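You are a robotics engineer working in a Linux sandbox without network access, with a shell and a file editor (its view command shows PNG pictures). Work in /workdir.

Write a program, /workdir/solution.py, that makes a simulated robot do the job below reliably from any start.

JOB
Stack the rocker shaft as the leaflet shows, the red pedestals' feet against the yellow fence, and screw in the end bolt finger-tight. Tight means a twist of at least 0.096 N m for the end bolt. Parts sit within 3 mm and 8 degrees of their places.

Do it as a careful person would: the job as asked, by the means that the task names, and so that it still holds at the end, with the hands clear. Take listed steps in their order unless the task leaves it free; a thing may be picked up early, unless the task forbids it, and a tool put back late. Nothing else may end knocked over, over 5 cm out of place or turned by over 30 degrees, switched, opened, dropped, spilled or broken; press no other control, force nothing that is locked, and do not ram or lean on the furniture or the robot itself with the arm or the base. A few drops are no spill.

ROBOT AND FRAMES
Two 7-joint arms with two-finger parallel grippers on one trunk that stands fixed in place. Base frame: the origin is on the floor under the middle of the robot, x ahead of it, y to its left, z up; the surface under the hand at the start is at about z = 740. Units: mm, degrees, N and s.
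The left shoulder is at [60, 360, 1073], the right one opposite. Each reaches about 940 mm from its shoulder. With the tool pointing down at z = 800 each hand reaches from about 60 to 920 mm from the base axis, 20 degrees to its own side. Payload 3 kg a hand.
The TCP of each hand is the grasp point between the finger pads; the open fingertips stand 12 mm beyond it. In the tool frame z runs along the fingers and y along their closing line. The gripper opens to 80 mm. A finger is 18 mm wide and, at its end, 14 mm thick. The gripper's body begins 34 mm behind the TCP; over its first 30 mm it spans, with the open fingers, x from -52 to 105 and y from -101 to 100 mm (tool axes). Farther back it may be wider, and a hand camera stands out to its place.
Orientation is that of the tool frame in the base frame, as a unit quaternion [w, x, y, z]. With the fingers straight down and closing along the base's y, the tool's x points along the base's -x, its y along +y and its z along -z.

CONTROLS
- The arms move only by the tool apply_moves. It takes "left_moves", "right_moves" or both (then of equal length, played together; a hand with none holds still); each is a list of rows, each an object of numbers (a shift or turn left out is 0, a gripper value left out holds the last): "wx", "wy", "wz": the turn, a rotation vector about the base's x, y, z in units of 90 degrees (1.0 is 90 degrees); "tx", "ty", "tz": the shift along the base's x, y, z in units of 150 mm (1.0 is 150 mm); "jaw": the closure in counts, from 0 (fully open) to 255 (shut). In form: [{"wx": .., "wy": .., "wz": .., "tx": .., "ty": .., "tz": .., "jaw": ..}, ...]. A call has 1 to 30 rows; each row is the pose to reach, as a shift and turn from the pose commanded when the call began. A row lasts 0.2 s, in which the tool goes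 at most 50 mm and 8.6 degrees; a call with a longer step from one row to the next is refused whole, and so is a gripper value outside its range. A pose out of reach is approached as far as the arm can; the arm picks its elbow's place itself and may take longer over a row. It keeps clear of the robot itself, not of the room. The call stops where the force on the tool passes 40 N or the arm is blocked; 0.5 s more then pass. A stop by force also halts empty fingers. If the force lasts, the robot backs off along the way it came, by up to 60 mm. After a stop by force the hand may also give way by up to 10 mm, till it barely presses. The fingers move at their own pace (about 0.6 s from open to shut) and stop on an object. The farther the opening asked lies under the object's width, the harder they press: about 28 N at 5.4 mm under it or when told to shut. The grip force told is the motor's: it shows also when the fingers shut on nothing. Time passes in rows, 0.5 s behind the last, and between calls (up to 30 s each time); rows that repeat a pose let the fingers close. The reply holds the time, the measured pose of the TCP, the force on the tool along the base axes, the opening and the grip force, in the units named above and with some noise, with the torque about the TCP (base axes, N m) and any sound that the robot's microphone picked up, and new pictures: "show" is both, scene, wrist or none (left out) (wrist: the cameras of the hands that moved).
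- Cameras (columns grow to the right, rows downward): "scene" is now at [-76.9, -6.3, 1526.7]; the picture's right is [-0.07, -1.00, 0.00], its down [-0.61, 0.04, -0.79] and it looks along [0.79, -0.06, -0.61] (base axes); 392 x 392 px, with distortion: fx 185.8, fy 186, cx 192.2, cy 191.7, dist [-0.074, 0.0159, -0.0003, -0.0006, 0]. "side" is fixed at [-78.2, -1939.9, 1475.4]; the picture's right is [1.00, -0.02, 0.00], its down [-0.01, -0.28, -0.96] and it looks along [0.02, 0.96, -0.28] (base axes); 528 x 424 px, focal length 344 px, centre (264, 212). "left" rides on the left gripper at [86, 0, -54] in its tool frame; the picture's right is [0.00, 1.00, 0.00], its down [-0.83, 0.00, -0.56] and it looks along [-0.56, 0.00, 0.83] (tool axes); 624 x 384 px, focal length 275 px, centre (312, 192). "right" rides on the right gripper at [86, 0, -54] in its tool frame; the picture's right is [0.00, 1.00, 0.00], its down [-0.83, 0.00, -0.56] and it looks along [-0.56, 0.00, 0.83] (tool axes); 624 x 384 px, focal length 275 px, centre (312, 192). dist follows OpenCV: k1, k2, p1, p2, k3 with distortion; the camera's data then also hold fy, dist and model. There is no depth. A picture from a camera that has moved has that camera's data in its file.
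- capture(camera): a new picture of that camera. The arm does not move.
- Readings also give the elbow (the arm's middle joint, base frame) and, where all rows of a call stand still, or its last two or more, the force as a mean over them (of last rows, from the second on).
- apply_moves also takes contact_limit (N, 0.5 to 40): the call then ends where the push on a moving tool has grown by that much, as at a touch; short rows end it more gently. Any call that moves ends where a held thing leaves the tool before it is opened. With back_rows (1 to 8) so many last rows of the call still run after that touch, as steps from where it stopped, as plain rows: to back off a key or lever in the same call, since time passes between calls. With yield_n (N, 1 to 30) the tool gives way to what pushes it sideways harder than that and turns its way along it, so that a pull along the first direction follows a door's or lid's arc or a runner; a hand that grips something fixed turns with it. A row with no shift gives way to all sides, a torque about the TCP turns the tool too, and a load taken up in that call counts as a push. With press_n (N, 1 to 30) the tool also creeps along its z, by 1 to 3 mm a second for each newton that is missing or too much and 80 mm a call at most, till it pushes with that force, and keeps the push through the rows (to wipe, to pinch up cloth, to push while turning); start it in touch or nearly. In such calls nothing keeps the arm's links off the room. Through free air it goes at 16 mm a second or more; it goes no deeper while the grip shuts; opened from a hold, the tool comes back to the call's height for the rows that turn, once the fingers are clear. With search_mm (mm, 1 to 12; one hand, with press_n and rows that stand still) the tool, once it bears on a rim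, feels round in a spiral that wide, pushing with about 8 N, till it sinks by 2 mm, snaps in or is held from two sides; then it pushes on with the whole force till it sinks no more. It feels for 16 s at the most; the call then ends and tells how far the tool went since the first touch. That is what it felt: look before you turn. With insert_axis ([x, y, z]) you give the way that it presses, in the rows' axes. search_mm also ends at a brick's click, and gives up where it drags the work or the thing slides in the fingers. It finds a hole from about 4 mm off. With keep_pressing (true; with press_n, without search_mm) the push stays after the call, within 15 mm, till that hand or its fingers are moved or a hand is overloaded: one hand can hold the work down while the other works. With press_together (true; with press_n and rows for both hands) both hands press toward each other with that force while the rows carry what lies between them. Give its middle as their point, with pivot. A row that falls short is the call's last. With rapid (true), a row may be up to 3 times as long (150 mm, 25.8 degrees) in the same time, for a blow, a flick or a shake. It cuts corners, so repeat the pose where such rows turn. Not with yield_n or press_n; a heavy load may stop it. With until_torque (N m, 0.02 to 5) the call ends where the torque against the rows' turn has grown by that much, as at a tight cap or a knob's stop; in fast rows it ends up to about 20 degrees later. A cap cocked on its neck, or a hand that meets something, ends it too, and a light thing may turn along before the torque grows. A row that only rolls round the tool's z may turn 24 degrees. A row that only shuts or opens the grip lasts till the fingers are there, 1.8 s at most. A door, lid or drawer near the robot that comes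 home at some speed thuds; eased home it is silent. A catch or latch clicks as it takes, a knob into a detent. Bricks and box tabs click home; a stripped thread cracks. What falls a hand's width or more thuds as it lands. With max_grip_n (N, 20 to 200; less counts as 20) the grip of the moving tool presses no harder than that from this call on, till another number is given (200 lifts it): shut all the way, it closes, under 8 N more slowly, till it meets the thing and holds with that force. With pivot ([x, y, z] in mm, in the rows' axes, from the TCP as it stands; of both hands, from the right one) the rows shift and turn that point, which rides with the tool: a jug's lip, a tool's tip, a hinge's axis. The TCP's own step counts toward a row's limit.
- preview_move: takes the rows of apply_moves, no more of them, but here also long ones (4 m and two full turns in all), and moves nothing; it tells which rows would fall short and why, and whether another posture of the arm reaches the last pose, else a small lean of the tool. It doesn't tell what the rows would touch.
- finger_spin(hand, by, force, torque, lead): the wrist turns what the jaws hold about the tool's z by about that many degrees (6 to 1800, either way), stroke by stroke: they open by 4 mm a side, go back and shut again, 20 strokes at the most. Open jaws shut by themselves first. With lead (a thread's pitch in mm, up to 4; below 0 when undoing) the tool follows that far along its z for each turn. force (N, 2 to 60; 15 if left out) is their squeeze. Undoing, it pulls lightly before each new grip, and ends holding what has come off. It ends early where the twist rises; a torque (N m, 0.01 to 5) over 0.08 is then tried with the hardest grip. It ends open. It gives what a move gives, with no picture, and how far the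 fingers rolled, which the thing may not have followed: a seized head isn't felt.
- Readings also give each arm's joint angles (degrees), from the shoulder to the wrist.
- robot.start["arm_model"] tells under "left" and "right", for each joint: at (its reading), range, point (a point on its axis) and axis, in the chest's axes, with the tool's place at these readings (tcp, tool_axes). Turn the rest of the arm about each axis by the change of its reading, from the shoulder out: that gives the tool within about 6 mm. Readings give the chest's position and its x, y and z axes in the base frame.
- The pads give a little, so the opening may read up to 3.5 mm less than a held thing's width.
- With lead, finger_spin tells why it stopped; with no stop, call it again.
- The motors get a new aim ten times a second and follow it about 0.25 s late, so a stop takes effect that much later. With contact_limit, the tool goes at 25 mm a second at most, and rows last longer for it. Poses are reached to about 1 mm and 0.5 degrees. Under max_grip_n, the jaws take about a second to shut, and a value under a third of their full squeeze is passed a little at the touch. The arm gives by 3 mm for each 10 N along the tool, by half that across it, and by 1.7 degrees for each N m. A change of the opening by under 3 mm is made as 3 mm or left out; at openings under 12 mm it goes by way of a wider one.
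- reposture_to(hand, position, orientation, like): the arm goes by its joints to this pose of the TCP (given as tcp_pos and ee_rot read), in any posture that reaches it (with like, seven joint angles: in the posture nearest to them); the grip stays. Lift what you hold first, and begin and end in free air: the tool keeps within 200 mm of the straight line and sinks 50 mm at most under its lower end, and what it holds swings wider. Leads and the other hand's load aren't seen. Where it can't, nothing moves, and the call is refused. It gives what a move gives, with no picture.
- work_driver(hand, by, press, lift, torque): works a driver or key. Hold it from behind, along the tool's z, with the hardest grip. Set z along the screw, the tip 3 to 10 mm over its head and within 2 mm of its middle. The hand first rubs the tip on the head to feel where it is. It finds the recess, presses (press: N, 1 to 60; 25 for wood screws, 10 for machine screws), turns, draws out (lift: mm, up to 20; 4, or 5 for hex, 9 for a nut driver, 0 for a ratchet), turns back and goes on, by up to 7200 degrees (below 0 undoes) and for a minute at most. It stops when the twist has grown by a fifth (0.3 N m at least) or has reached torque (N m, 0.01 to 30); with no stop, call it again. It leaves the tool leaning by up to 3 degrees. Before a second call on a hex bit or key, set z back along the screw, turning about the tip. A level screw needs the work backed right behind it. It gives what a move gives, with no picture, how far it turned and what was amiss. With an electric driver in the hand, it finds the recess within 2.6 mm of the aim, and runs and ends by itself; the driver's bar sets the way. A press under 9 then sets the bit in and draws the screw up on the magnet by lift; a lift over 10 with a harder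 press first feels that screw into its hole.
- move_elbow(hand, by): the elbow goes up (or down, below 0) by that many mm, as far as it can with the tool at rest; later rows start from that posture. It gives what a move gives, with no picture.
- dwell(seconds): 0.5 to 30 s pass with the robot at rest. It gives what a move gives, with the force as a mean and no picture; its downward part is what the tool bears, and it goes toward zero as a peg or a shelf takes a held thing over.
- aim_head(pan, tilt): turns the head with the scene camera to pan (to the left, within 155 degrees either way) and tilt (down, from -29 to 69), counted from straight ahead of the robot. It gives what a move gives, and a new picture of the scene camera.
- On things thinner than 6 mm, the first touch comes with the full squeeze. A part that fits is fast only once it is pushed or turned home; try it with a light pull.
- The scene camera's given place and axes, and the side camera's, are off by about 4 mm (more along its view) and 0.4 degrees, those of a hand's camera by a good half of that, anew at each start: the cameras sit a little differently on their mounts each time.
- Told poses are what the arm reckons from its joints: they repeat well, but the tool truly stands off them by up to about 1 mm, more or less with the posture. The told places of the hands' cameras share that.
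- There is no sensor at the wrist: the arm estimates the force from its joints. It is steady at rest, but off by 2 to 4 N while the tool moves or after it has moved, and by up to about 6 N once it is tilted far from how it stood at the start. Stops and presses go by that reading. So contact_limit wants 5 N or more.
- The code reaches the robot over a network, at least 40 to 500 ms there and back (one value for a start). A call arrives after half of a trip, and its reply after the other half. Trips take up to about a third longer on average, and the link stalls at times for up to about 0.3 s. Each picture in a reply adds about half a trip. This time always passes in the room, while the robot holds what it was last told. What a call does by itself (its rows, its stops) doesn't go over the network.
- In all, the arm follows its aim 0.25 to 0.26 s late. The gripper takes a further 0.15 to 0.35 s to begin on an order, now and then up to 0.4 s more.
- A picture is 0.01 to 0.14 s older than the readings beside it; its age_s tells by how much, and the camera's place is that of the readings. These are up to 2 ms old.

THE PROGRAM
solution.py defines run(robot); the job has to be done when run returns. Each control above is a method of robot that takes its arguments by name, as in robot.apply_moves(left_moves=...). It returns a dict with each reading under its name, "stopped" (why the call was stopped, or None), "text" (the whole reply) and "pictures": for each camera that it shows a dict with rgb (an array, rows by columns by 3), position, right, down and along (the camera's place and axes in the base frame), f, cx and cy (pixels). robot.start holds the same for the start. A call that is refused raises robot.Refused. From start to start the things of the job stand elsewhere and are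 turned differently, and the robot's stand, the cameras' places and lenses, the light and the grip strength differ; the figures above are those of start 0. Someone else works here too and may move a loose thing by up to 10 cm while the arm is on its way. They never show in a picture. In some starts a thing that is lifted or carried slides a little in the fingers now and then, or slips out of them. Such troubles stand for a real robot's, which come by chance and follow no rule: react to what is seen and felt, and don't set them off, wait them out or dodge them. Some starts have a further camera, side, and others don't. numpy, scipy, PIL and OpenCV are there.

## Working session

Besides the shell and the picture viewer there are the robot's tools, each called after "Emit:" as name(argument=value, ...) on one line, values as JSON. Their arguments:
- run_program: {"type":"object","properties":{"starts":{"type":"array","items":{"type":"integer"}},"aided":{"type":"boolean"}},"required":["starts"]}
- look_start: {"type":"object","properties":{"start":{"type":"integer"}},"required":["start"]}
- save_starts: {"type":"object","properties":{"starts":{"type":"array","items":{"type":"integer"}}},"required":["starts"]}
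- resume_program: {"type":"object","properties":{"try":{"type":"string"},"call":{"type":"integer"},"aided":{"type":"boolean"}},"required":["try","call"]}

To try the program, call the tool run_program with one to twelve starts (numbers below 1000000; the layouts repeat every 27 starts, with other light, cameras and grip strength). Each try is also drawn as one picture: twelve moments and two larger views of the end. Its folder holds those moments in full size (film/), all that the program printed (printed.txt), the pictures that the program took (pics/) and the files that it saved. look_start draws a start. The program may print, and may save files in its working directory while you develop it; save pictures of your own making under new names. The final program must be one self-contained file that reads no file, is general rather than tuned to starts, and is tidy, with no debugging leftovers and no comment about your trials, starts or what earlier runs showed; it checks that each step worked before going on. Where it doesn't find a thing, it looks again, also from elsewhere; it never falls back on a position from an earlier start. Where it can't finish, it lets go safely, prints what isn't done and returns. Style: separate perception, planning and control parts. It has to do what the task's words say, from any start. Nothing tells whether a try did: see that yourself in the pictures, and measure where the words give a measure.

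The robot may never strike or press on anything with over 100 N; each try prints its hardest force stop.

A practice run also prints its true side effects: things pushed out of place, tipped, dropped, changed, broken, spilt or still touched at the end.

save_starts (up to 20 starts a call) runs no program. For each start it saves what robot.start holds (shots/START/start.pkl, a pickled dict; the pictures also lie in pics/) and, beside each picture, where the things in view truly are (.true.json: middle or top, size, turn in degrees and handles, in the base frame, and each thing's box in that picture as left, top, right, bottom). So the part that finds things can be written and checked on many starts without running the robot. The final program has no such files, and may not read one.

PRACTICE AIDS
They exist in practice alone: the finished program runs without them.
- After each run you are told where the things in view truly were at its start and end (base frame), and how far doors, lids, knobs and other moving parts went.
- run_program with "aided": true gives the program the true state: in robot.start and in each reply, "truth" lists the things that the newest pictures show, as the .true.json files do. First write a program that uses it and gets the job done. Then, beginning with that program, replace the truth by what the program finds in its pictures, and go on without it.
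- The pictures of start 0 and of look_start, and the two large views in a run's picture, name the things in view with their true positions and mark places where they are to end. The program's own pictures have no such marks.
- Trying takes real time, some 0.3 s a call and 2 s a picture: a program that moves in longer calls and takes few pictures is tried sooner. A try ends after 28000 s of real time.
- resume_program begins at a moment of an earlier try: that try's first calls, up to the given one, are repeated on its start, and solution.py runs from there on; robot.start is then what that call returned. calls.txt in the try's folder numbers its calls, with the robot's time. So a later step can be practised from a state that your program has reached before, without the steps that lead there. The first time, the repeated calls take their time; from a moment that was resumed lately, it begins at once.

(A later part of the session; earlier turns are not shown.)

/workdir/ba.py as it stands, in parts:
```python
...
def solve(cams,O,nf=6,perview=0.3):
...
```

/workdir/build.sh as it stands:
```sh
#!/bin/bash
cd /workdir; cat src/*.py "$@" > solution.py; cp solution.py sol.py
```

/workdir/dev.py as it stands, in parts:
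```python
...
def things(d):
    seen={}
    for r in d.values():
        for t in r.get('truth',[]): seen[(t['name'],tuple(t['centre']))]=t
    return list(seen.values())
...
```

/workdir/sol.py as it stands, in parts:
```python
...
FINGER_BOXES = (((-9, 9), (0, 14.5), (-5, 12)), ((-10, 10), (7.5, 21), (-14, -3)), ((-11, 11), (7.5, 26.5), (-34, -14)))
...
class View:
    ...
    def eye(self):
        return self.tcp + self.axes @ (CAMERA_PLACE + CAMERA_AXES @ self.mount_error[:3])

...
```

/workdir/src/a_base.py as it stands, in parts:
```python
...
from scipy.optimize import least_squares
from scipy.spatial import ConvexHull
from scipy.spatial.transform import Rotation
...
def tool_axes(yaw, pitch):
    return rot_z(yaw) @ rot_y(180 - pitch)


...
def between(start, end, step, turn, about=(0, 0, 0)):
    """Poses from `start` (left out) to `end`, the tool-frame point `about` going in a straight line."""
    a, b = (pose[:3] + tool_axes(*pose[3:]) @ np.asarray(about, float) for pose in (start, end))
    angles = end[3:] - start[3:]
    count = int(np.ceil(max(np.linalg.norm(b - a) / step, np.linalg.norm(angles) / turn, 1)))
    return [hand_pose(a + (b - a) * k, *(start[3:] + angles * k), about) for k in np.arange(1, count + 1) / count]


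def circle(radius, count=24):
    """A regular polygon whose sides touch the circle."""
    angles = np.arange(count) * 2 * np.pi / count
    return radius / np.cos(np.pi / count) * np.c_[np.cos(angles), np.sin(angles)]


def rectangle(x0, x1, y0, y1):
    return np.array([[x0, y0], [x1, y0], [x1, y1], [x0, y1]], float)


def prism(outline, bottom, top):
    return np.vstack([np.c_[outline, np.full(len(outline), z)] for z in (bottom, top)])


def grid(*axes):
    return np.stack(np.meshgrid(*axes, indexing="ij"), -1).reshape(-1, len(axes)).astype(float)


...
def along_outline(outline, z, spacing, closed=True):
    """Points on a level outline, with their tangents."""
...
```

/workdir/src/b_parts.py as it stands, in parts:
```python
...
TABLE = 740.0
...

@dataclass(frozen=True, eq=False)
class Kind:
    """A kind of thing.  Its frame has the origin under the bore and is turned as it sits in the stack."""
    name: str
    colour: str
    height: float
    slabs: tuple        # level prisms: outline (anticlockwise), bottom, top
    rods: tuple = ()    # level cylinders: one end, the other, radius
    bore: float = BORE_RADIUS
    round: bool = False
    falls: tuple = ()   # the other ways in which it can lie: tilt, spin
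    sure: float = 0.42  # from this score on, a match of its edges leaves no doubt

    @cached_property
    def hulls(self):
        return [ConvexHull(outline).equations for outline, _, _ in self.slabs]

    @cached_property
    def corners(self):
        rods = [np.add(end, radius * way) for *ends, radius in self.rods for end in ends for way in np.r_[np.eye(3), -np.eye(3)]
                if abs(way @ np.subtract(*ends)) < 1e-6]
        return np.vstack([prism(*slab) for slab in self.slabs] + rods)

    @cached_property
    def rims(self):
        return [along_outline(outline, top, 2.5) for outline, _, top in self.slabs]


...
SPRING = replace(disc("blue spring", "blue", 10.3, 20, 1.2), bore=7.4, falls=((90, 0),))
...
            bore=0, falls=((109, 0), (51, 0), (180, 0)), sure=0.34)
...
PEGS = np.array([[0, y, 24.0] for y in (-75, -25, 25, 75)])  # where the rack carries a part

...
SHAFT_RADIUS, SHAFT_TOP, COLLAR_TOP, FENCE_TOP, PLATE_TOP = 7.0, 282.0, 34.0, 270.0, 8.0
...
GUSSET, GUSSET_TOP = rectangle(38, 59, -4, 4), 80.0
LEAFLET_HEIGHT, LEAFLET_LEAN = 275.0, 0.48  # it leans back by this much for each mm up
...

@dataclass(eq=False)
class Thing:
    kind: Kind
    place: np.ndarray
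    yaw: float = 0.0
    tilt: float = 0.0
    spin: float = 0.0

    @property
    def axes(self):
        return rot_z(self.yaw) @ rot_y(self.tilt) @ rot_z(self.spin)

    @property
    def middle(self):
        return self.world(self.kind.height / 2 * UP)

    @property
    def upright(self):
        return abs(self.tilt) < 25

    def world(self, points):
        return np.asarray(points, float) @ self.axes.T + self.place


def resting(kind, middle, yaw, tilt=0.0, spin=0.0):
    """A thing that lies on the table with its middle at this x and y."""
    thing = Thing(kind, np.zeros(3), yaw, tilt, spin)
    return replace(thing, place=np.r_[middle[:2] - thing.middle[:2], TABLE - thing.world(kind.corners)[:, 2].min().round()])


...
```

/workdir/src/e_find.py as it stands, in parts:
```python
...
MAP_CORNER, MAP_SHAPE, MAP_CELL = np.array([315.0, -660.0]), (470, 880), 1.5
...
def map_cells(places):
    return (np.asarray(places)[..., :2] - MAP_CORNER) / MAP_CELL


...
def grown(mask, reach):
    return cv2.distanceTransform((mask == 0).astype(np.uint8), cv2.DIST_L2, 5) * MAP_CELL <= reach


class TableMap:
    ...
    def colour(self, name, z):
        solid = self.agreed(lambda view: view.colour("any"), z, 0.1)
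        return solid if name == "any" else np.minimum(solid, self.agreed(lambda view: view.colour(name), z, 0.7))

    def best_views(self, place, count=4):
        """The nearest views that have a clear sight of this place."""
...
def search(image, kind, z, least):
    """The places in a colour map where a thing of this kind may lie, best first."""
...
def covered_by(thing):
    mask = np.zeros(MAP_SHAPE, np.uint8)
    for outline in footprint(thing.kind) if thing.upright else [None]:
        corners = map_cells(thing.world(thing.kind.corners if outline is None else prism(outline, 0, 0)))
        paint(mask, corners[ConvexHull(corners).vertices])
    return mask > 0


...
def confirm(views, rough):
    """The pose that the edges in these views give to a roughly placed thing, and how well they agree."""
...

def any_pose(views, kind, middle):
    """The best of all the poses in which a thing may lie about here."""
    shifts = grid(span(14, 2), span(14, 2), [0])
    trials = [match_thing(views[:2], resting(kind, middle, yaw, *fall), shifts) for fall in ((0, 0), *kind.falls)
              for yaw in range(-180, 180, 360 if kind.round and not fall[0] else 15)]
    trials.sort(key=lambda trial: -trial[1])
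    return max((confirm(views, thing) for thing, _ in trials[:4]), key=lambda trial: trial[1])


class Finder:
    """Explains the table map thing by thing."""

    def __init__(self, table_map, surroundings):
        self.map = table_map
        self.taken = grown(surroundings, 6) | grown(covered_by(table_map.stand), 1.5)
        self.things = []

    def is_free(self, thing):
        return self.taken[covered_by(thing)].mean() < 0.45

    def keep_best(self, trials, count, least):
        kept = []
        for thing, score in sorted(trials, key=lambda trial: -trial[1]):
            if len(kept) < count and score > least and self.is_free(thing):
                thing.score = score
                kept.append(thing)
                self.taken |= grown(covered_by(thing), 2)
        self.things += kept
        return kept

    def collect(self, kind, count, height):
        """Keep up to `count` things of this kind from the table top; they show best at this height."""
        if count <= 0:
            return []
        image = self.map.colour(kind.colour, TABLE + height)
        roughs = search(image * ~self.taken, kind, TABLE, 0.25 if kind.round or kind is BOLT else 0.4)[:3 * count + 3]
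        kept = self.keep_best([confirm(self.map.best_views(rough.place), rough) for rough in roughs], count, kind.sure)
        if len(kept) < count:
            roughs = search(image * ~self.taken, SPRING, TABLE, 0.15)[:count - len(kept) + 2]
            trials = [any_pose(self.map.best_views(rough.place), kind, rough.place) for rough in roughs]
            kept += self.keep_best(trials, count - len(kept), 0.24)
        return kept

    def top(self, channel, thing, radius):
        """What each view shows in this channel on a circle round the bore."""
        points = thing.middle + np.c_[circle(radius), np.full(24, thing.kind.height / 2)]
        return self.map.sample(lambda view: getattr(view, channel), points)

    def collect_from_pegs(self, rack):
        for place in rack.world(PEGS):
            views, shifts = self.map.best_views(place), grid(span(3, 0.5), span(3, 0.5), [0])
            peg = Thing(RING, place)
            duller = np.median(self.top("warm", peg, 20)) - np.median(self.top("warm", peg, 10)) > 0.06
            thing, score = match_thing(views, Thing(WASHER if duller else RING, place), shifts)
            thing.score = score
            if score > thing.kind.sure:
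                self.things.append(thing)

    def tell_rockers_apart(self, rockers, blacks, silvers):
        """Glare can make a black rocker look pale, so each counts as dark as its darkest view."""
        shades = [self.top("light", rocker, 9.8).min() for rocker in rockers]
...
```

View /workdir/v/a.png

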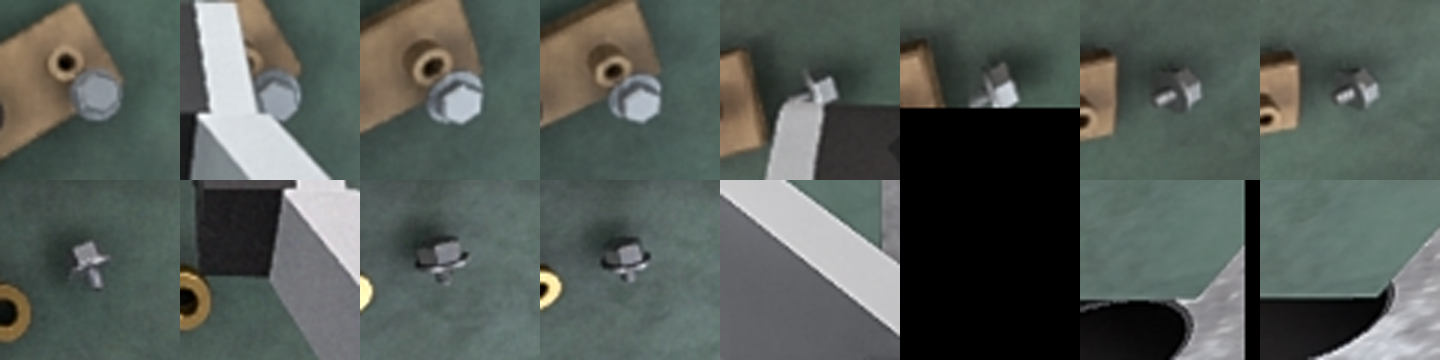

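```bash
cd /workdir
python3 - <<'E'
s=open('/workdir/src/e_find.py').read()
a=s.index('class Finder'); b=s.index('    def top(self')
s=s[:a]+'''class Finder:
    """Explains the table map thing by thing."""

    def __init__(self, table_map, surroundings):
        self.map = table_map
        border = grown(surroundings, 40)
        border[int(map_cells(table_map.stand.place)[0] + 60 / MAP_CELL):] = False
        self.floors = {TABLE: ~(border | grown(surroundings, 6) | grown(covered_by(table_map.stand), 1.5))}
        self.things = []

    def keep_best(self, trials, count, least):
        kept = []
        for thing, score in sorted(trials, key=lambda trial: -trial[1]):
            if len(kept) < count and score > least and self.floors[thing.floor][covered_by(thing)].mean() > 0.55:
                thing.score = score
                kept.append(thing)
                for free in self.floors.values():
                    free &= ~grown(covered_by(thing), 2)
        self.things += kept
        return kept

    def collect(self, kind, count, height):
        """Keep up to `count` things of this kind; they show best at this height above what they lie on."""
        if count <= 0:
            return []
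        images = {floor: self.map.colour(kind.colour if floor == TABLE else kind.colour.replace("any", "grey"), floor + height)
                  for floor in self.floors}

        def roughs(shape, least, most):
            return [(rough, self.map.best_views(rough.place)) for floor, image in images.items()
                    for rough in search(image * self.floors[floor], shape, floor, least)[:most]]

        trials = [confirm(views, rough) for rough, views in roughs(kind, 0.25 if kind.round else 0.4, 3 * count + 3)]
        kept = self.keep_best(trials, count, kind.sure)
        if len(kept) < count:
            trials = [any_pose(views, kind, rough.place) for rough, views in roughs(SPRING, 0.15, count - len(kept) + 1)]
            kept += self.keep_best(trials, count - len(kept), 0.2)
        return kept

'''+s[b:]
s=s.replace('''    def collect_from_pegs(self, rack):
''','''    def collect_from_pegs(self, rack):
        self.floors[TABLE + RACK_TOP] = grown(covered_by(rack), 14)
''').replace('''                self.things.append(thing)

    def tell''','''                self.things.append(thing)
                self.floors[TABLE + RACK_TOP] &= ~grown(covered_by(thing), 6)

    def tell''')
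s=s.replace('''def any_pose(views, kind, middle):
    """The best of all the poses in which a thing may lie about here."""''','''def any_pose(views, kind, spot):
    """The best of all the poses in which a thing may lie on about this spot."""''').replace("resting(kind, middle, yaw, *fall)","resting(kind, spot, yaw, *fall)")
open('/workdir/src/e_find.py','w').write(s)
s=open('/workdir/src/b_parts.py').read()
a=s.index('def resting('); b=s.index('@dataclass\nclass Scene')
s=s[:a]+'''def resting(kind, spot, yaw, tilt=0.0, spin=0.0):
    """A thing that lies with its middle over this spot."""
    thing = Thing(kind, np.zeros(3), yaw, tilt, spin)
    return replace(thing, place=spot - np.r_[thing.middle[:2], thing.world(kind.corners)[:, 2].min()])


'''+s[b:]
s=s.replace('''    @property
    def upright(self):''','''    @property
    def floor(self):
        return round(self.world(self.kind.corners)[:, 2].min())

    @property
    def spot(self):
        return np.r_[self.middle[:2], self.floor]

    @property
    def upright(self):''')
s=s.replace("return np.vstack([prism(*slab) for slab in self.slabs] + rods)","return np.vstack([prism(*slab) for slab in self.slabs] + rods + [[0, 0, 0], [0, 0, self.height]])")
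s=s.replace("PEGS = np","RACK_TOP = 14.0\nPEGS = np")
s=s.replace("sure=0.34","sure=0.39")
s=s.replace('''    @cached_property
    def rims(self):''','''    @cached_property
    def cloud(self):
        """Points all over its surface."""
        pieces = [self.corners]
        for hull, (outline, bottom, top) in zip(self.hulls, self.slabs):
            heights = np.linspace(bottom, top, 2 + int((top - bottom) / 12))
            inner = grid(*(np.arange(low, high, 8) for low, high in zip(outline.min(0), outline.max(0))))
            inner = inner[(inner @ hull[:, :2].T + hull[:, 2]).max(1) < 0]
            pieces += [along_outline(outline, z, 4)[0] for z in heights] + [prism(inner, bottom, top)]
        return np.vstack(pieces)

    @cached_property
    def rims(self):''')
a=s.index('BLOCK = ')
b=s.index('LEAFLET_HEIGHT')
s=s[:a]+s[b:]
s=s.replace('''

@dataclass(eq=False)
class Thing''','''# All that the hand must keep clear of on the stand and on the rack.
STAND_BULK = Kind("stand", "grey", SHAFT_TOP, (
    *STAND.slabs, (circle(SHAFT_RADIUS, 8), 0, SHAFT_TOP), (rectangle(-28, 30, -27, 27), 0, 29), (rectangle(38, 59, -4, 4), 0, 70),
    *((circle(6, 6) + corner, 0, 14) for corner in 0.82 * PLATE)))
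RACK_BULK = Kind("rack", "wood", RACK_TOP, ((RACK.slabs[0][0], 0, RACK_TOP), *((circle(8, 8) + peg[:2], 0, 28) for peg in PEGS)))


@dataclass(eq=False)
class Thing''')
open('/workdir/src/b_parts.py','w').write(s)
E
cat > src/f_reach.py <<'E'

# ======================================================================================================
# Planning: what an arm reaches and what it would touch
# ======================================================================================================

SIDE = {"left": 1, "right": -1}
# Boxes in the tool frame that hold the gripper's body, its plug, its camera with the bracket, and the flange.
BODY_BOXES = np.array([((-22, 22), (-103, 103), (-110, -34)), ((-52, -22), (-17, 17), (-80, -38)),
                       ((78, 110), (-15, 15), (-80, -43)), ((22, 85), (-8, 8), (-112, -68)),
                       ((-46, 46), (-92, 92), (-160, -108))], float)
FINGER_GAP, BODY_GAP, ARM_GAP = 1.2, 4.0, 8.0  # the least that each keeps from anything


class ArmModel:
    """The kinematics of one arm.  Like the robot, it follows a path with the least change of its joints."""

    def __init__(self, start, hand):
        model, chest = start["arm_model"][hand], np.array(start["chest axes"], float).T
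        origin = np.array(start["chest position"], float)
        self.zero, self.limits = np.array(model["at"]), np.array(model["range"]) + [4, -4]
        self.limits[3, 0] = 40  # the elbow stays bent
        self.points, self.tcp = (np.array(model[name]) @ chest.T + origin for name in ("point", "tcp"))
        self.lines = np.array(model["axis"]) @ chest.T
        self.lines /= np.linalg.norm(self.lines, axis=1, keepdims=True)
        self.axes = Rotation.from_matrix(chest @ np.array(model["tool_axes"]).T).as_matrix()
        self.inward = -SIDE[hand] * np.sign(self.lines[5, 1])
        self.forward = np.sign(self.lines[4] @ (self.points[5] - self.points[3]))

    def frames(self, joints):
        turns = Rotation.from_rotvec(self.lines * (joints - self.zero)[:, None], degrees=True).as_matrix()
        turn, shift, points, lines = np.eye(3), np.zeros(3), [], []
        for point, line, own in zip(self.points, self.lines, turns):
            points.append(turn @ point + shift)
            lines.append(turn @ line)
            turn = turn @ own
            shift = points[-1] - turn @ point
        return turn @ self.tcp + shift, turn @ self.axes, np.array(points), np.array(lines)

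    def follow(self, joints, pose):
        """The joints with which it arrives at a nearby pose, and spheres that hold the arm there; None if it can't."""
        goal = tool_axes(*pose[3:])
        for _ in range(12):
            tcp, axes, points, lines = self.frames(joints)
            turn = goal @ axes.T
            miss = np.r_[(pose[:3] - tcp) / 300, (turn - turn.T)[[2, 0, 1], [1, 2, 0]] / 2]
            if np.abs(miss).max() < 0.004:
                return joints, self.spheres(tcp, axes, points, lines)
            slopes = np.vstack([np.cross(lines, tcp - points).T / 300, lines.T])
            change = slopes.T @ np.linalg.solve(slopes @ slopes.T + 0.001 * np.eye(6), miss)
            joints = np.clip(joints + np.degrees(change) / max(1, np.abs(change).max() / 0.4), *self.limits.T)
        return None

    def spheres(self, tcp, axes, points, lines):
        wrist, back, inward, up = points[5], -self.forward * lines[4], self.inward * lines[5], -axes[:, 2]
        centres = [wrist + a * back + b * inward for a, b in ((0, 0), (0, 45), (0, 78), (70, 85), (140, 70), (210, 15), (280, 0))]
        centres += [tcp + height * up for height in (165, 205, 245)]
        return np.array(centres), np.array([55, 56, 52, 42, 44, 62, 60, 46, 46, 48])


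def hand_boxes(opening):
    fingers = np.array(FINGER_BOXES, float)
    fingers[:, 1] += opening / 2
    mirrored = fingers.copy()
    mirrored[:, 1] = -fingers[:, 1, ::-1]
    return np.vstack([fingers, mirrored, BODY_BOXES]), np.r_[[FINGER_GAP] * 6, [BODY_GAP] * len(BODY_BOXES)]


def hand_depth(pitch):
    """How far the open hand, with its gaps, reaches below the TCP: the fingers, and all of it."""
    boxes, gaps = hand_boxes(80)
    depths = (boxes * -tool_axes(0, pitch)[2][:, None]).max(2).sum(1) + gaps
    return depths[:6].max(), depths.max()


class Obstacles:
    """All that stands on the table, as points."""

    def __init__(self, scene, without=None):
        rise = np.arange(0, LEAFLET_HEIGHT + 1, 11)
        face = np.c_[scene.leaflets[::2], np.full(len(scene.leaflets[::2]), TABLE)][:, None] + rise[:, None] * [LEAFLET_LEAN, 0, 1]
        clouds = [scene.stand.world(STAND_BULK.cloud), *(face.reshape(-1, 3) + [depth, 0, 0] for depth in (0, 30, 60))]
        clouds += [thing.world((RACK_BULK if thing.kind is RACK else thing.kind).cloud)
                   for thing in scene.things + scene.stack if thing is not without]
        self.points = np.vstack(clouds)
        self.tree = cKDTree(self.points)

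    def hand_room(self, pose, opening):
        """How much more than its gaps the hand has to spare, up to 30 mm; below 0 it is too close to something."""
        below = pose[2] - hand_depth(pose[4])[1] - TABLE
        if below < -0.01:
            return below
        axes = tool_axes(*pose[3:])
        near = (self.points[self.tree.query_ball_point(pose[:3] - 75 * axes[:, 2], 165)] - pose[:3]) @ axes
        room = 30.0
        for box, gap in zip(*hand_boxes(opening)):
            outside = np.maximum(np.maximum(box[:, 0] - near, near - box[:, 1]), 0)
            room = min(room, np.sqrt((outside * outside).sum(1).min(initial=1e4)) - gap)
        return room

    def arm_room(self, centres, radii):
        return min((self.tree.query(centres)[0] - radii).min(), (centres[:, 2] - radii).min() - TABLE) - ARM_GAP

    def trace(self, model, joints, stops, opening=None, load=None):
        """The joints at the end of a way through these poses, or None if the arm can't go it without touching.

        Without an opening the hand itself is not checked; `load` holds points of a carried thing in the tool frame."""
        for start, end in zip(stops, stops[1:]):
            for pose in between(start, end, 35, 15):
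                reached = model.follow(joints, pose)
                if reached is None or self.arm_room(*reached[1]) < 0:
                    return None
                if opening is not None and self.hand_room(pose, opening) < 0:
                    return None
                if load is not None and self.tree.query(load @ tool_axes(*pose[3:]).T + pose[:3])[0].min() < 6:
                    return None
                joints = reached[0]
        return joints
E
sed -i 's/from scipy.spatial import ConvexHull/from scipy.spatial import ConvexHull, cKDTree/' src/a_base.py
./build.sh; export OMP_NUM_THREADS=1; time python3 t7.py 4 15 18 21 8 0
```

```text
4 n=20 leaf 106@-498 t 14.3 [end bolt [ 457. -131.] d=49 dy=0 u=[444. -84.] 0.41] 0.79 0.61 0.75 0.42 0.57 0.56 0.63 0.41 end bolt -162 51
15 n=20 leaf 173@370 t 13.9 0.79 0.57 0.73 0.57 0.53 0.61 0.64 0.33 end bolt -184 180
18 n=20 leaf 162@478 t 12.7 0.78 0.67 0.73 0.54 0.57 0.62 0.65 0.29 end bolt -189 180
21 n=20 leaf 157@15 t 8.5 0.73 0.60 0.75 0.50 0.59 0.50 0.65 0.51
8 n=20 leaf 142@-471 t 10.6 0.76 0.58 0.65 0.45 0.56 0.50 0.61 0.35
0 n=20 leaf 178@-210 t 8.1 0.81 0.65 0.76 0.56 0.60 0.60 0.69 0.61/workdir/sol.py:578: RuntimeWarning: overflow encountered in multiply
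  return cv2.distanceTransform((mask == 0).astype(np.uint8), cv2.DIST_L2, 5) * MAP_CELL <= reach
/workdir/sol.py:578: RuntimeWarning: overflow encountered in multiply
  return cv2.distanceTransform((mask == 0).astype(np.uint8), cv2.DIST_L2, 5) * MAP_CELL <= reach

real	0m35.982s
user	1m7.715s
sys	0m1.215s
```

```bash
cd /workdir && ls && wc -l src/* && cat build.sh && cat src/a_base.py src/b_parts.py
```

```text
ba.py
build.sh
c1.py
c1x.py
dev.py
e1.py
e10.py
e11.py
e12.py
e13.py
e2.py
e3.py
e4.py
e5.py
e6.py
e7.py
e8.py
e9.py
fingfit.py
kin.py
mk.sh
pics
runs
shots
sol.py
solution.py
src
start0
t1.py
t10.py
t11.py
t2.py
t3.py
t4.py
t5.py
t6.py
t7.py
t8.py
t9.py
util.py
v
xlib.py
ylib.py
  103 src/a_base.py
  140 src/b_parts.py
  206 src/c_view.py
   78 src/d_fit.py
  254 src/e_find.py
  117 src/f_reach.py
   80 src/h_arm.py
  978 total
#!/bin/bash
cd /workdir; cat src/*.py "$@" > solution.py; cp solution.py sol.py
"""Stack a rocker shaft as its leaflet shows and screw in the end bolt.

Each part is found with the hand cameras, picked up and threaded onto the top of the shaft.  The hand
then swings round the part, which the shaft keeps level, until it reaches in from the front, and so
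can take the part all the way down to its seat.

Units are mm, degrees and N.  A hand pose is [x, y, z, yaw, pitch]: at yaw 0 and pitch 0 the fingers
point down with the camera on the robot's side, and a negative pitch swings the camera upward.
"""
from dataclasses import dataclass, field, replace
from functools import cached_property
from itertools import product

import cv2
import numpy as np
from scipy.optimize import least_squares
from scipy.spatial import ConvexHull, cKDTree
from scipy.spatial.transform import Rotation

# ======================================================================================================
# Geometry
# ======================================================================================================

HANDS = ("left", "right")
UP = np.array([0.0, 0.0, 1.0])


def rot_y(angle):
    c, s = np.cos(np.radians(angle)), np.sin(np.radians(angle))
    return np.array([[c, 0, s], [0, 1, 0], [-s, 0, c]])


def rot_z(angle):
    c, s = np.cos(np.radians(angle)), np.sin(np.radians(angle))
    return np.array([[c, -s, 0], [s, c, 0], [0, 0, 1]])


def wrap(angle):
    return (angle + 180) % 360 - 180


def tool_axes(yaw, pitch):
    return rot_z(yaw) @ rot_y(180 - pitch)


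def hand_pose(point, yaw, pitch, at=(0, 0, 0)):
    """The hand pose that puts the tool-frame point `at` on `point`."""
    return np.r_[np.asarray(point, float) - tool_axes(yaw, pitch) @ np.asarray(at, float), yaw, pitch]


def at_height(pose, z):
    return np.r_[pose[:2], z, pose[3:]]


def moved(pose, x=0.0, y=0.0, z=0.0):
    return pose + np.array([x, y, z, 0, 0])


def between(start, end, step, turn, about=(0, 0, 0)):
    """Poses from `start` (left out) to `end`, the tool-frame point `about` going in a straight line."""
    a, b = (pose[:3] + tool_axes(*pose[3:]) @ np.asarray(about, float) for pose in (start, end))
    angles = end[3:] - start[3:]
    count = int(np.ceil(max(np.linalg.norm(b - a) / step, np.linalg.norm(angles) / turn, 1)))
    return [hand_pose(a + (b - a) * k, *(start[3:] + angles * k), about) for k in np.arange(1, count + 1) / count]


def circle(radius, count=24):
    """A regular polygon whose sides touch the circle."""
    angles = np.arange(count) * 2 * np.pi / count
    return radius / np.cos(np.pi / count) * np.c_[np.cos(angles), np.sin(angles)]


def rectangle(x0, x1, y0, y1):
    return np.array([[x0, y0], [x1, y0], [x1, y1], [x0, y1]], float)


def prism(outline, bottom, top):
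    return np.vstack([np.c_[outline, np.full(len(outline), z)] for z in (bottom, top)])


def grid(*axes):
    return np.stack(np.meshgrid(*axes, indexing="ij"), -1).reshape(-1, len(axes)).astype(float)


def span(reach, step):
    return np.arange(-reach, reach + step / 2, step)


def along_outline(outline, z, spacing, closed=True):
    """Points on a level outline, with their tangents."""
    corners = np.c_[np.asarray(outline, float), np.full(len(outline), z)]
    points, tangents = [], []
    for a, b in zip(corners, np.roll(corners, -1, 0) if closed else corners[1:]):
        length = np.linalg.norm(b - a)
        count = max(1, round(length / spacing))
        points.append(a + (np.arange(count)[:, None] + 0.5) / count * (b - a))
        tangents.append(np.tile((b - a) / length, (count, 1)))
    return np.vstack(points), np.vstack(tangents)


def joined(*pieces):
    return tuple(np.concatenate(column) for column in zip(*pieces))


# ======================================================================================================
# The parts, the stand and the leaflet's order
# ======================================================================================================

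TABLE = 740.0
BORE_RADIUS = 7.1


@dataclass(frozen=True, eq=False)
class Kind:
    """A kind of thing.  Its frame has the origin under the bore and is turned as it sits in the stack."""
    name: str
    colour: str
    height: float
    slabs: tuple        # level prisms: outline (anticlockwise), bottom, top
    rods: tuple = ()    # level cylinders: one end, the other, radius
    bore: float = BORE_RADIUS
    round: bool = False
    falls: tuple = ()   # the other ways in which it can lie: tilt, spin
    sure: float = 0.42  # from this score on, a match of its edges leaves no doubt

    @cached_property
    def hulls(self):
        return [ConvexHull(outline).equations for outline, _, _ in self.slabs]

    @cached_property
    def corners(self):
        rods = [np.add(end, radius * way) for *ends, radius in self.rods for end in ends for way in np.r_[np.eye(3), -np.eye(3)]
                if abs(way @ np.subtract(*ends)) < 1e-6]
        return np.vstack([prism(*slab) for slab in self.slabs] + rods + [[0, 0, 0], [0, 0, self.height]])

    @cached_property
    def cloud(self):
        """Points all over its surface."""
        pieces = [self.corners]
        for hull, (outline, bottom, top) in zip(self.hulls, self.slabs):
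            heights = np.linspace(bottom, top, 2 + int((top - bottom) / 12))
            inner = grid(*(np.arange(low, high, 8) for low, high in zip(outline.min(0), outline.max(0))))
            inner = inner[(inner @ hull[:, :2].T + hull[:, 2]).max(1) < 0]
            pieces += [along_outline(outline, z, 4)[0] for z in heights] + [prism(inner, bottom, top)]
        return np.vstack(pieces)

    @cached_property
    def rims(self):
        return [along_outline(outline, top, 2.5) for outline, _, top in self.slabs]


def disc(name, colour, radius, height, chamfer):
    return Kind(name, colour, height, ((circle(radius), chamfer, height - chamfer),), round=True)


ROCKER_TAIL = np.array([[-8.8, -9], [-2.2, -35.8], [3.9, -38.9], [8.6, -33.9], [6.2, -27.6], [9, -9]])
ROCKER_ARM = np.array([[8.7, 9], [5.2, 20], [-5.2, 20], [-8.7, 9]])
ROCKER_RODS = (((-5.5, 24, 7), (5.5, 24, 7), 4.4), ((6, 24, 7), (14, 24, 7), 2), ((-16, 24, 7), (-11, 24, 7), 2),
               ((-10.5, 24, 7), (-6, 24, 7), 4.8))
PEDESTAL_NOSE = 13 * np.array([[np.cos(angle), np.sin(angle)] for angle in np.radians(np.linspace(104, 256, 11))])

BLACK_ROCKER = Kind("black rocker", "any", 14, ((circle(12.45), 0.8, 13.2), (ROCKER_TAIL, 2.2, 11.8), (ROCKER_ARM, 2.7, 11.3)),
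                    ROCKER_RODS, bore=6.8, falls=((180, 0),))
SILVER_ROCKER = replace(BLACK_ROCKER, name="silver rocker")
PEDESTAL = Kind("red pedestal", "red", 18, ((np.r_[PEDESTAL_NOSE, [[23, -19], [30, -19], [30, 19], [23, 19]]], 0, 18),),
                falls=((90, 0), (90, 103.8)), sure=0.62)
BANJO = Kind("brass banjo", "brass", 10, ((circle(13.45), 0.7, 9.3),),
             (((-19, 0, 5), (-14, 0, 5), 4.4), ((-28.5, 0, 5), (-20, 0, 5), 2.8)))
SPRING = replace(disc("blue spring", "blue", 10.3, 20, 1.2), bore=7.4, falls=((90, 0),))
RING = disc("copper ring", "copper", 11.5, 5, 0.7)
WASHER = disc("black washer", "grey", 14, 4, 0.5)
BOLT = Kind("end bolt", "grey", 22, ((circle(12), 10, 12), (circle(8.4, 6)[::-1, ::-1], 12, 21.5)), (((0, 0, 0), (0, 0, 9), 4),),
            bore=0, falls=((109, 0), (51, 0), (180, 0)), sure=0.39)
RACK = Kind("rack", "wood", 12, ((rectangle(-24, 24, -98, 98), 0, 12),), bore=0)
RACK_TOP = 14.0
PEGS = np.array([[0, y, 24.0] for y in (-75, -25, 25, 75)])  # where the rack carries a part

HALF_STACK = (BLACK_ROCKER, PEDESTAL, SILVER_ROCKER, SPRING, SILVER_ROCKER, PEDESTAL, BLACK_ROCKER)
STACK = (*HALF_STACK, RING, BANJO, RING, *HALF_STACK, WASHER)

# The stand, about the shaft's axis with x toward the fence; heights are above the table.
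SHAFT_RADIUS, SHAFT_TOP, COLLAR_TOP, FENCE_TOP, PLATE_TOP = 7.0, 282.0, 34.0, 270.0, 8.0
PLATE = rectangle(-59, 59, -59, 59)
FENCE = rectangle(30.5, 38, -20, 20)
LEAFLET_HEIGHT, LEAFLET_LEAN = 275.0, 0.48  # it leans back by this much for each mm up
SHAFT_END = Kind("shaft", "grey", 0, ((circle(SHAFT_RADIUS), -1.3, -1.2),), (((0, 0, -30), (0, 0, -2), SHAFT_RADIUS),), bore=4.0)
STAND = Kind("stand", "grey", FENCE_TOP, ((PLATE, 0, PLATE_TOP), (FENCE, PLATE_TOP, FENCE_TOP - 1)), bore=0)
# All that the hand must keep clear of on the stand and on the rack.
STAND_BULK = Kind("stand", "grey", SHAFT_TOP, (
    *STAND.slabs, (circle(SHAFT_RADIUS, 8), 0, SHAFT_TOP), (rectangle(-28, 30, -27, 27), 0, 29), (rectangle(38, 59, -4, 4), 0, 70),
    *((circle(6, 6) + corner, 0, 14) for corner in 0.82 * PLATE)))
RACK_BULK = Kind("rack", "wood", RACK_TOP, ((RACK.slabs[0][0], 0, RACK_TOP), *((circle(8, 8) + peg[:2], 0, 28) for peg in PEGS)))


@dataclass(eq=False)
class Thing:
    kind: Kind
    place: np.ndarray
    yaw: float = 0.0
    tilt: float = 0.0
    spin: float = 0.0

    @property
    def axes(self):
        return rot_z(self.yaw) @ rot_y(self.tilt) @ rot_z(self.spin)

    @property
    def middle(self):
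        return self.world(self.kind.height / 2 * UP)

    @property
    def floor(self):
        return round(self.world(self.kind.corners)[:, 2].min())

    @property
    def spot(self):
        return np.r_[self.middle[:2], self.floor]

    @property
    def upright(self):
        return abs(self.tilt) < 25

    def world(self, points):
        return np.asarray(points, float) @ self.axes.T + self.place


def resting(kind, spot, yaw, tilt=0.0, spin=0.0):
    """A thing that lies with its middle over this spot."""
    thing = Thing(kind, np.zeros(3), yaw, tilt, spin)
    return replace(thing, place=spot - np.r_[thing.middle[:2], thing.world(kind.corners)[:, 2].min()])


@dataclass
class Scene:
    """What is known of the table."""
    stand: Thing
    leaflets: np.ndarray                        # points along their feet
    things: list = field(default_factory=list)  # what lies about
    stack: list = field(default_factory=list)   # what sits on the shaft

    @property
    def seat(self):
        return TABLE + COLLAR_TOP + sum(thing.kind.height for thing in self.stack)
```

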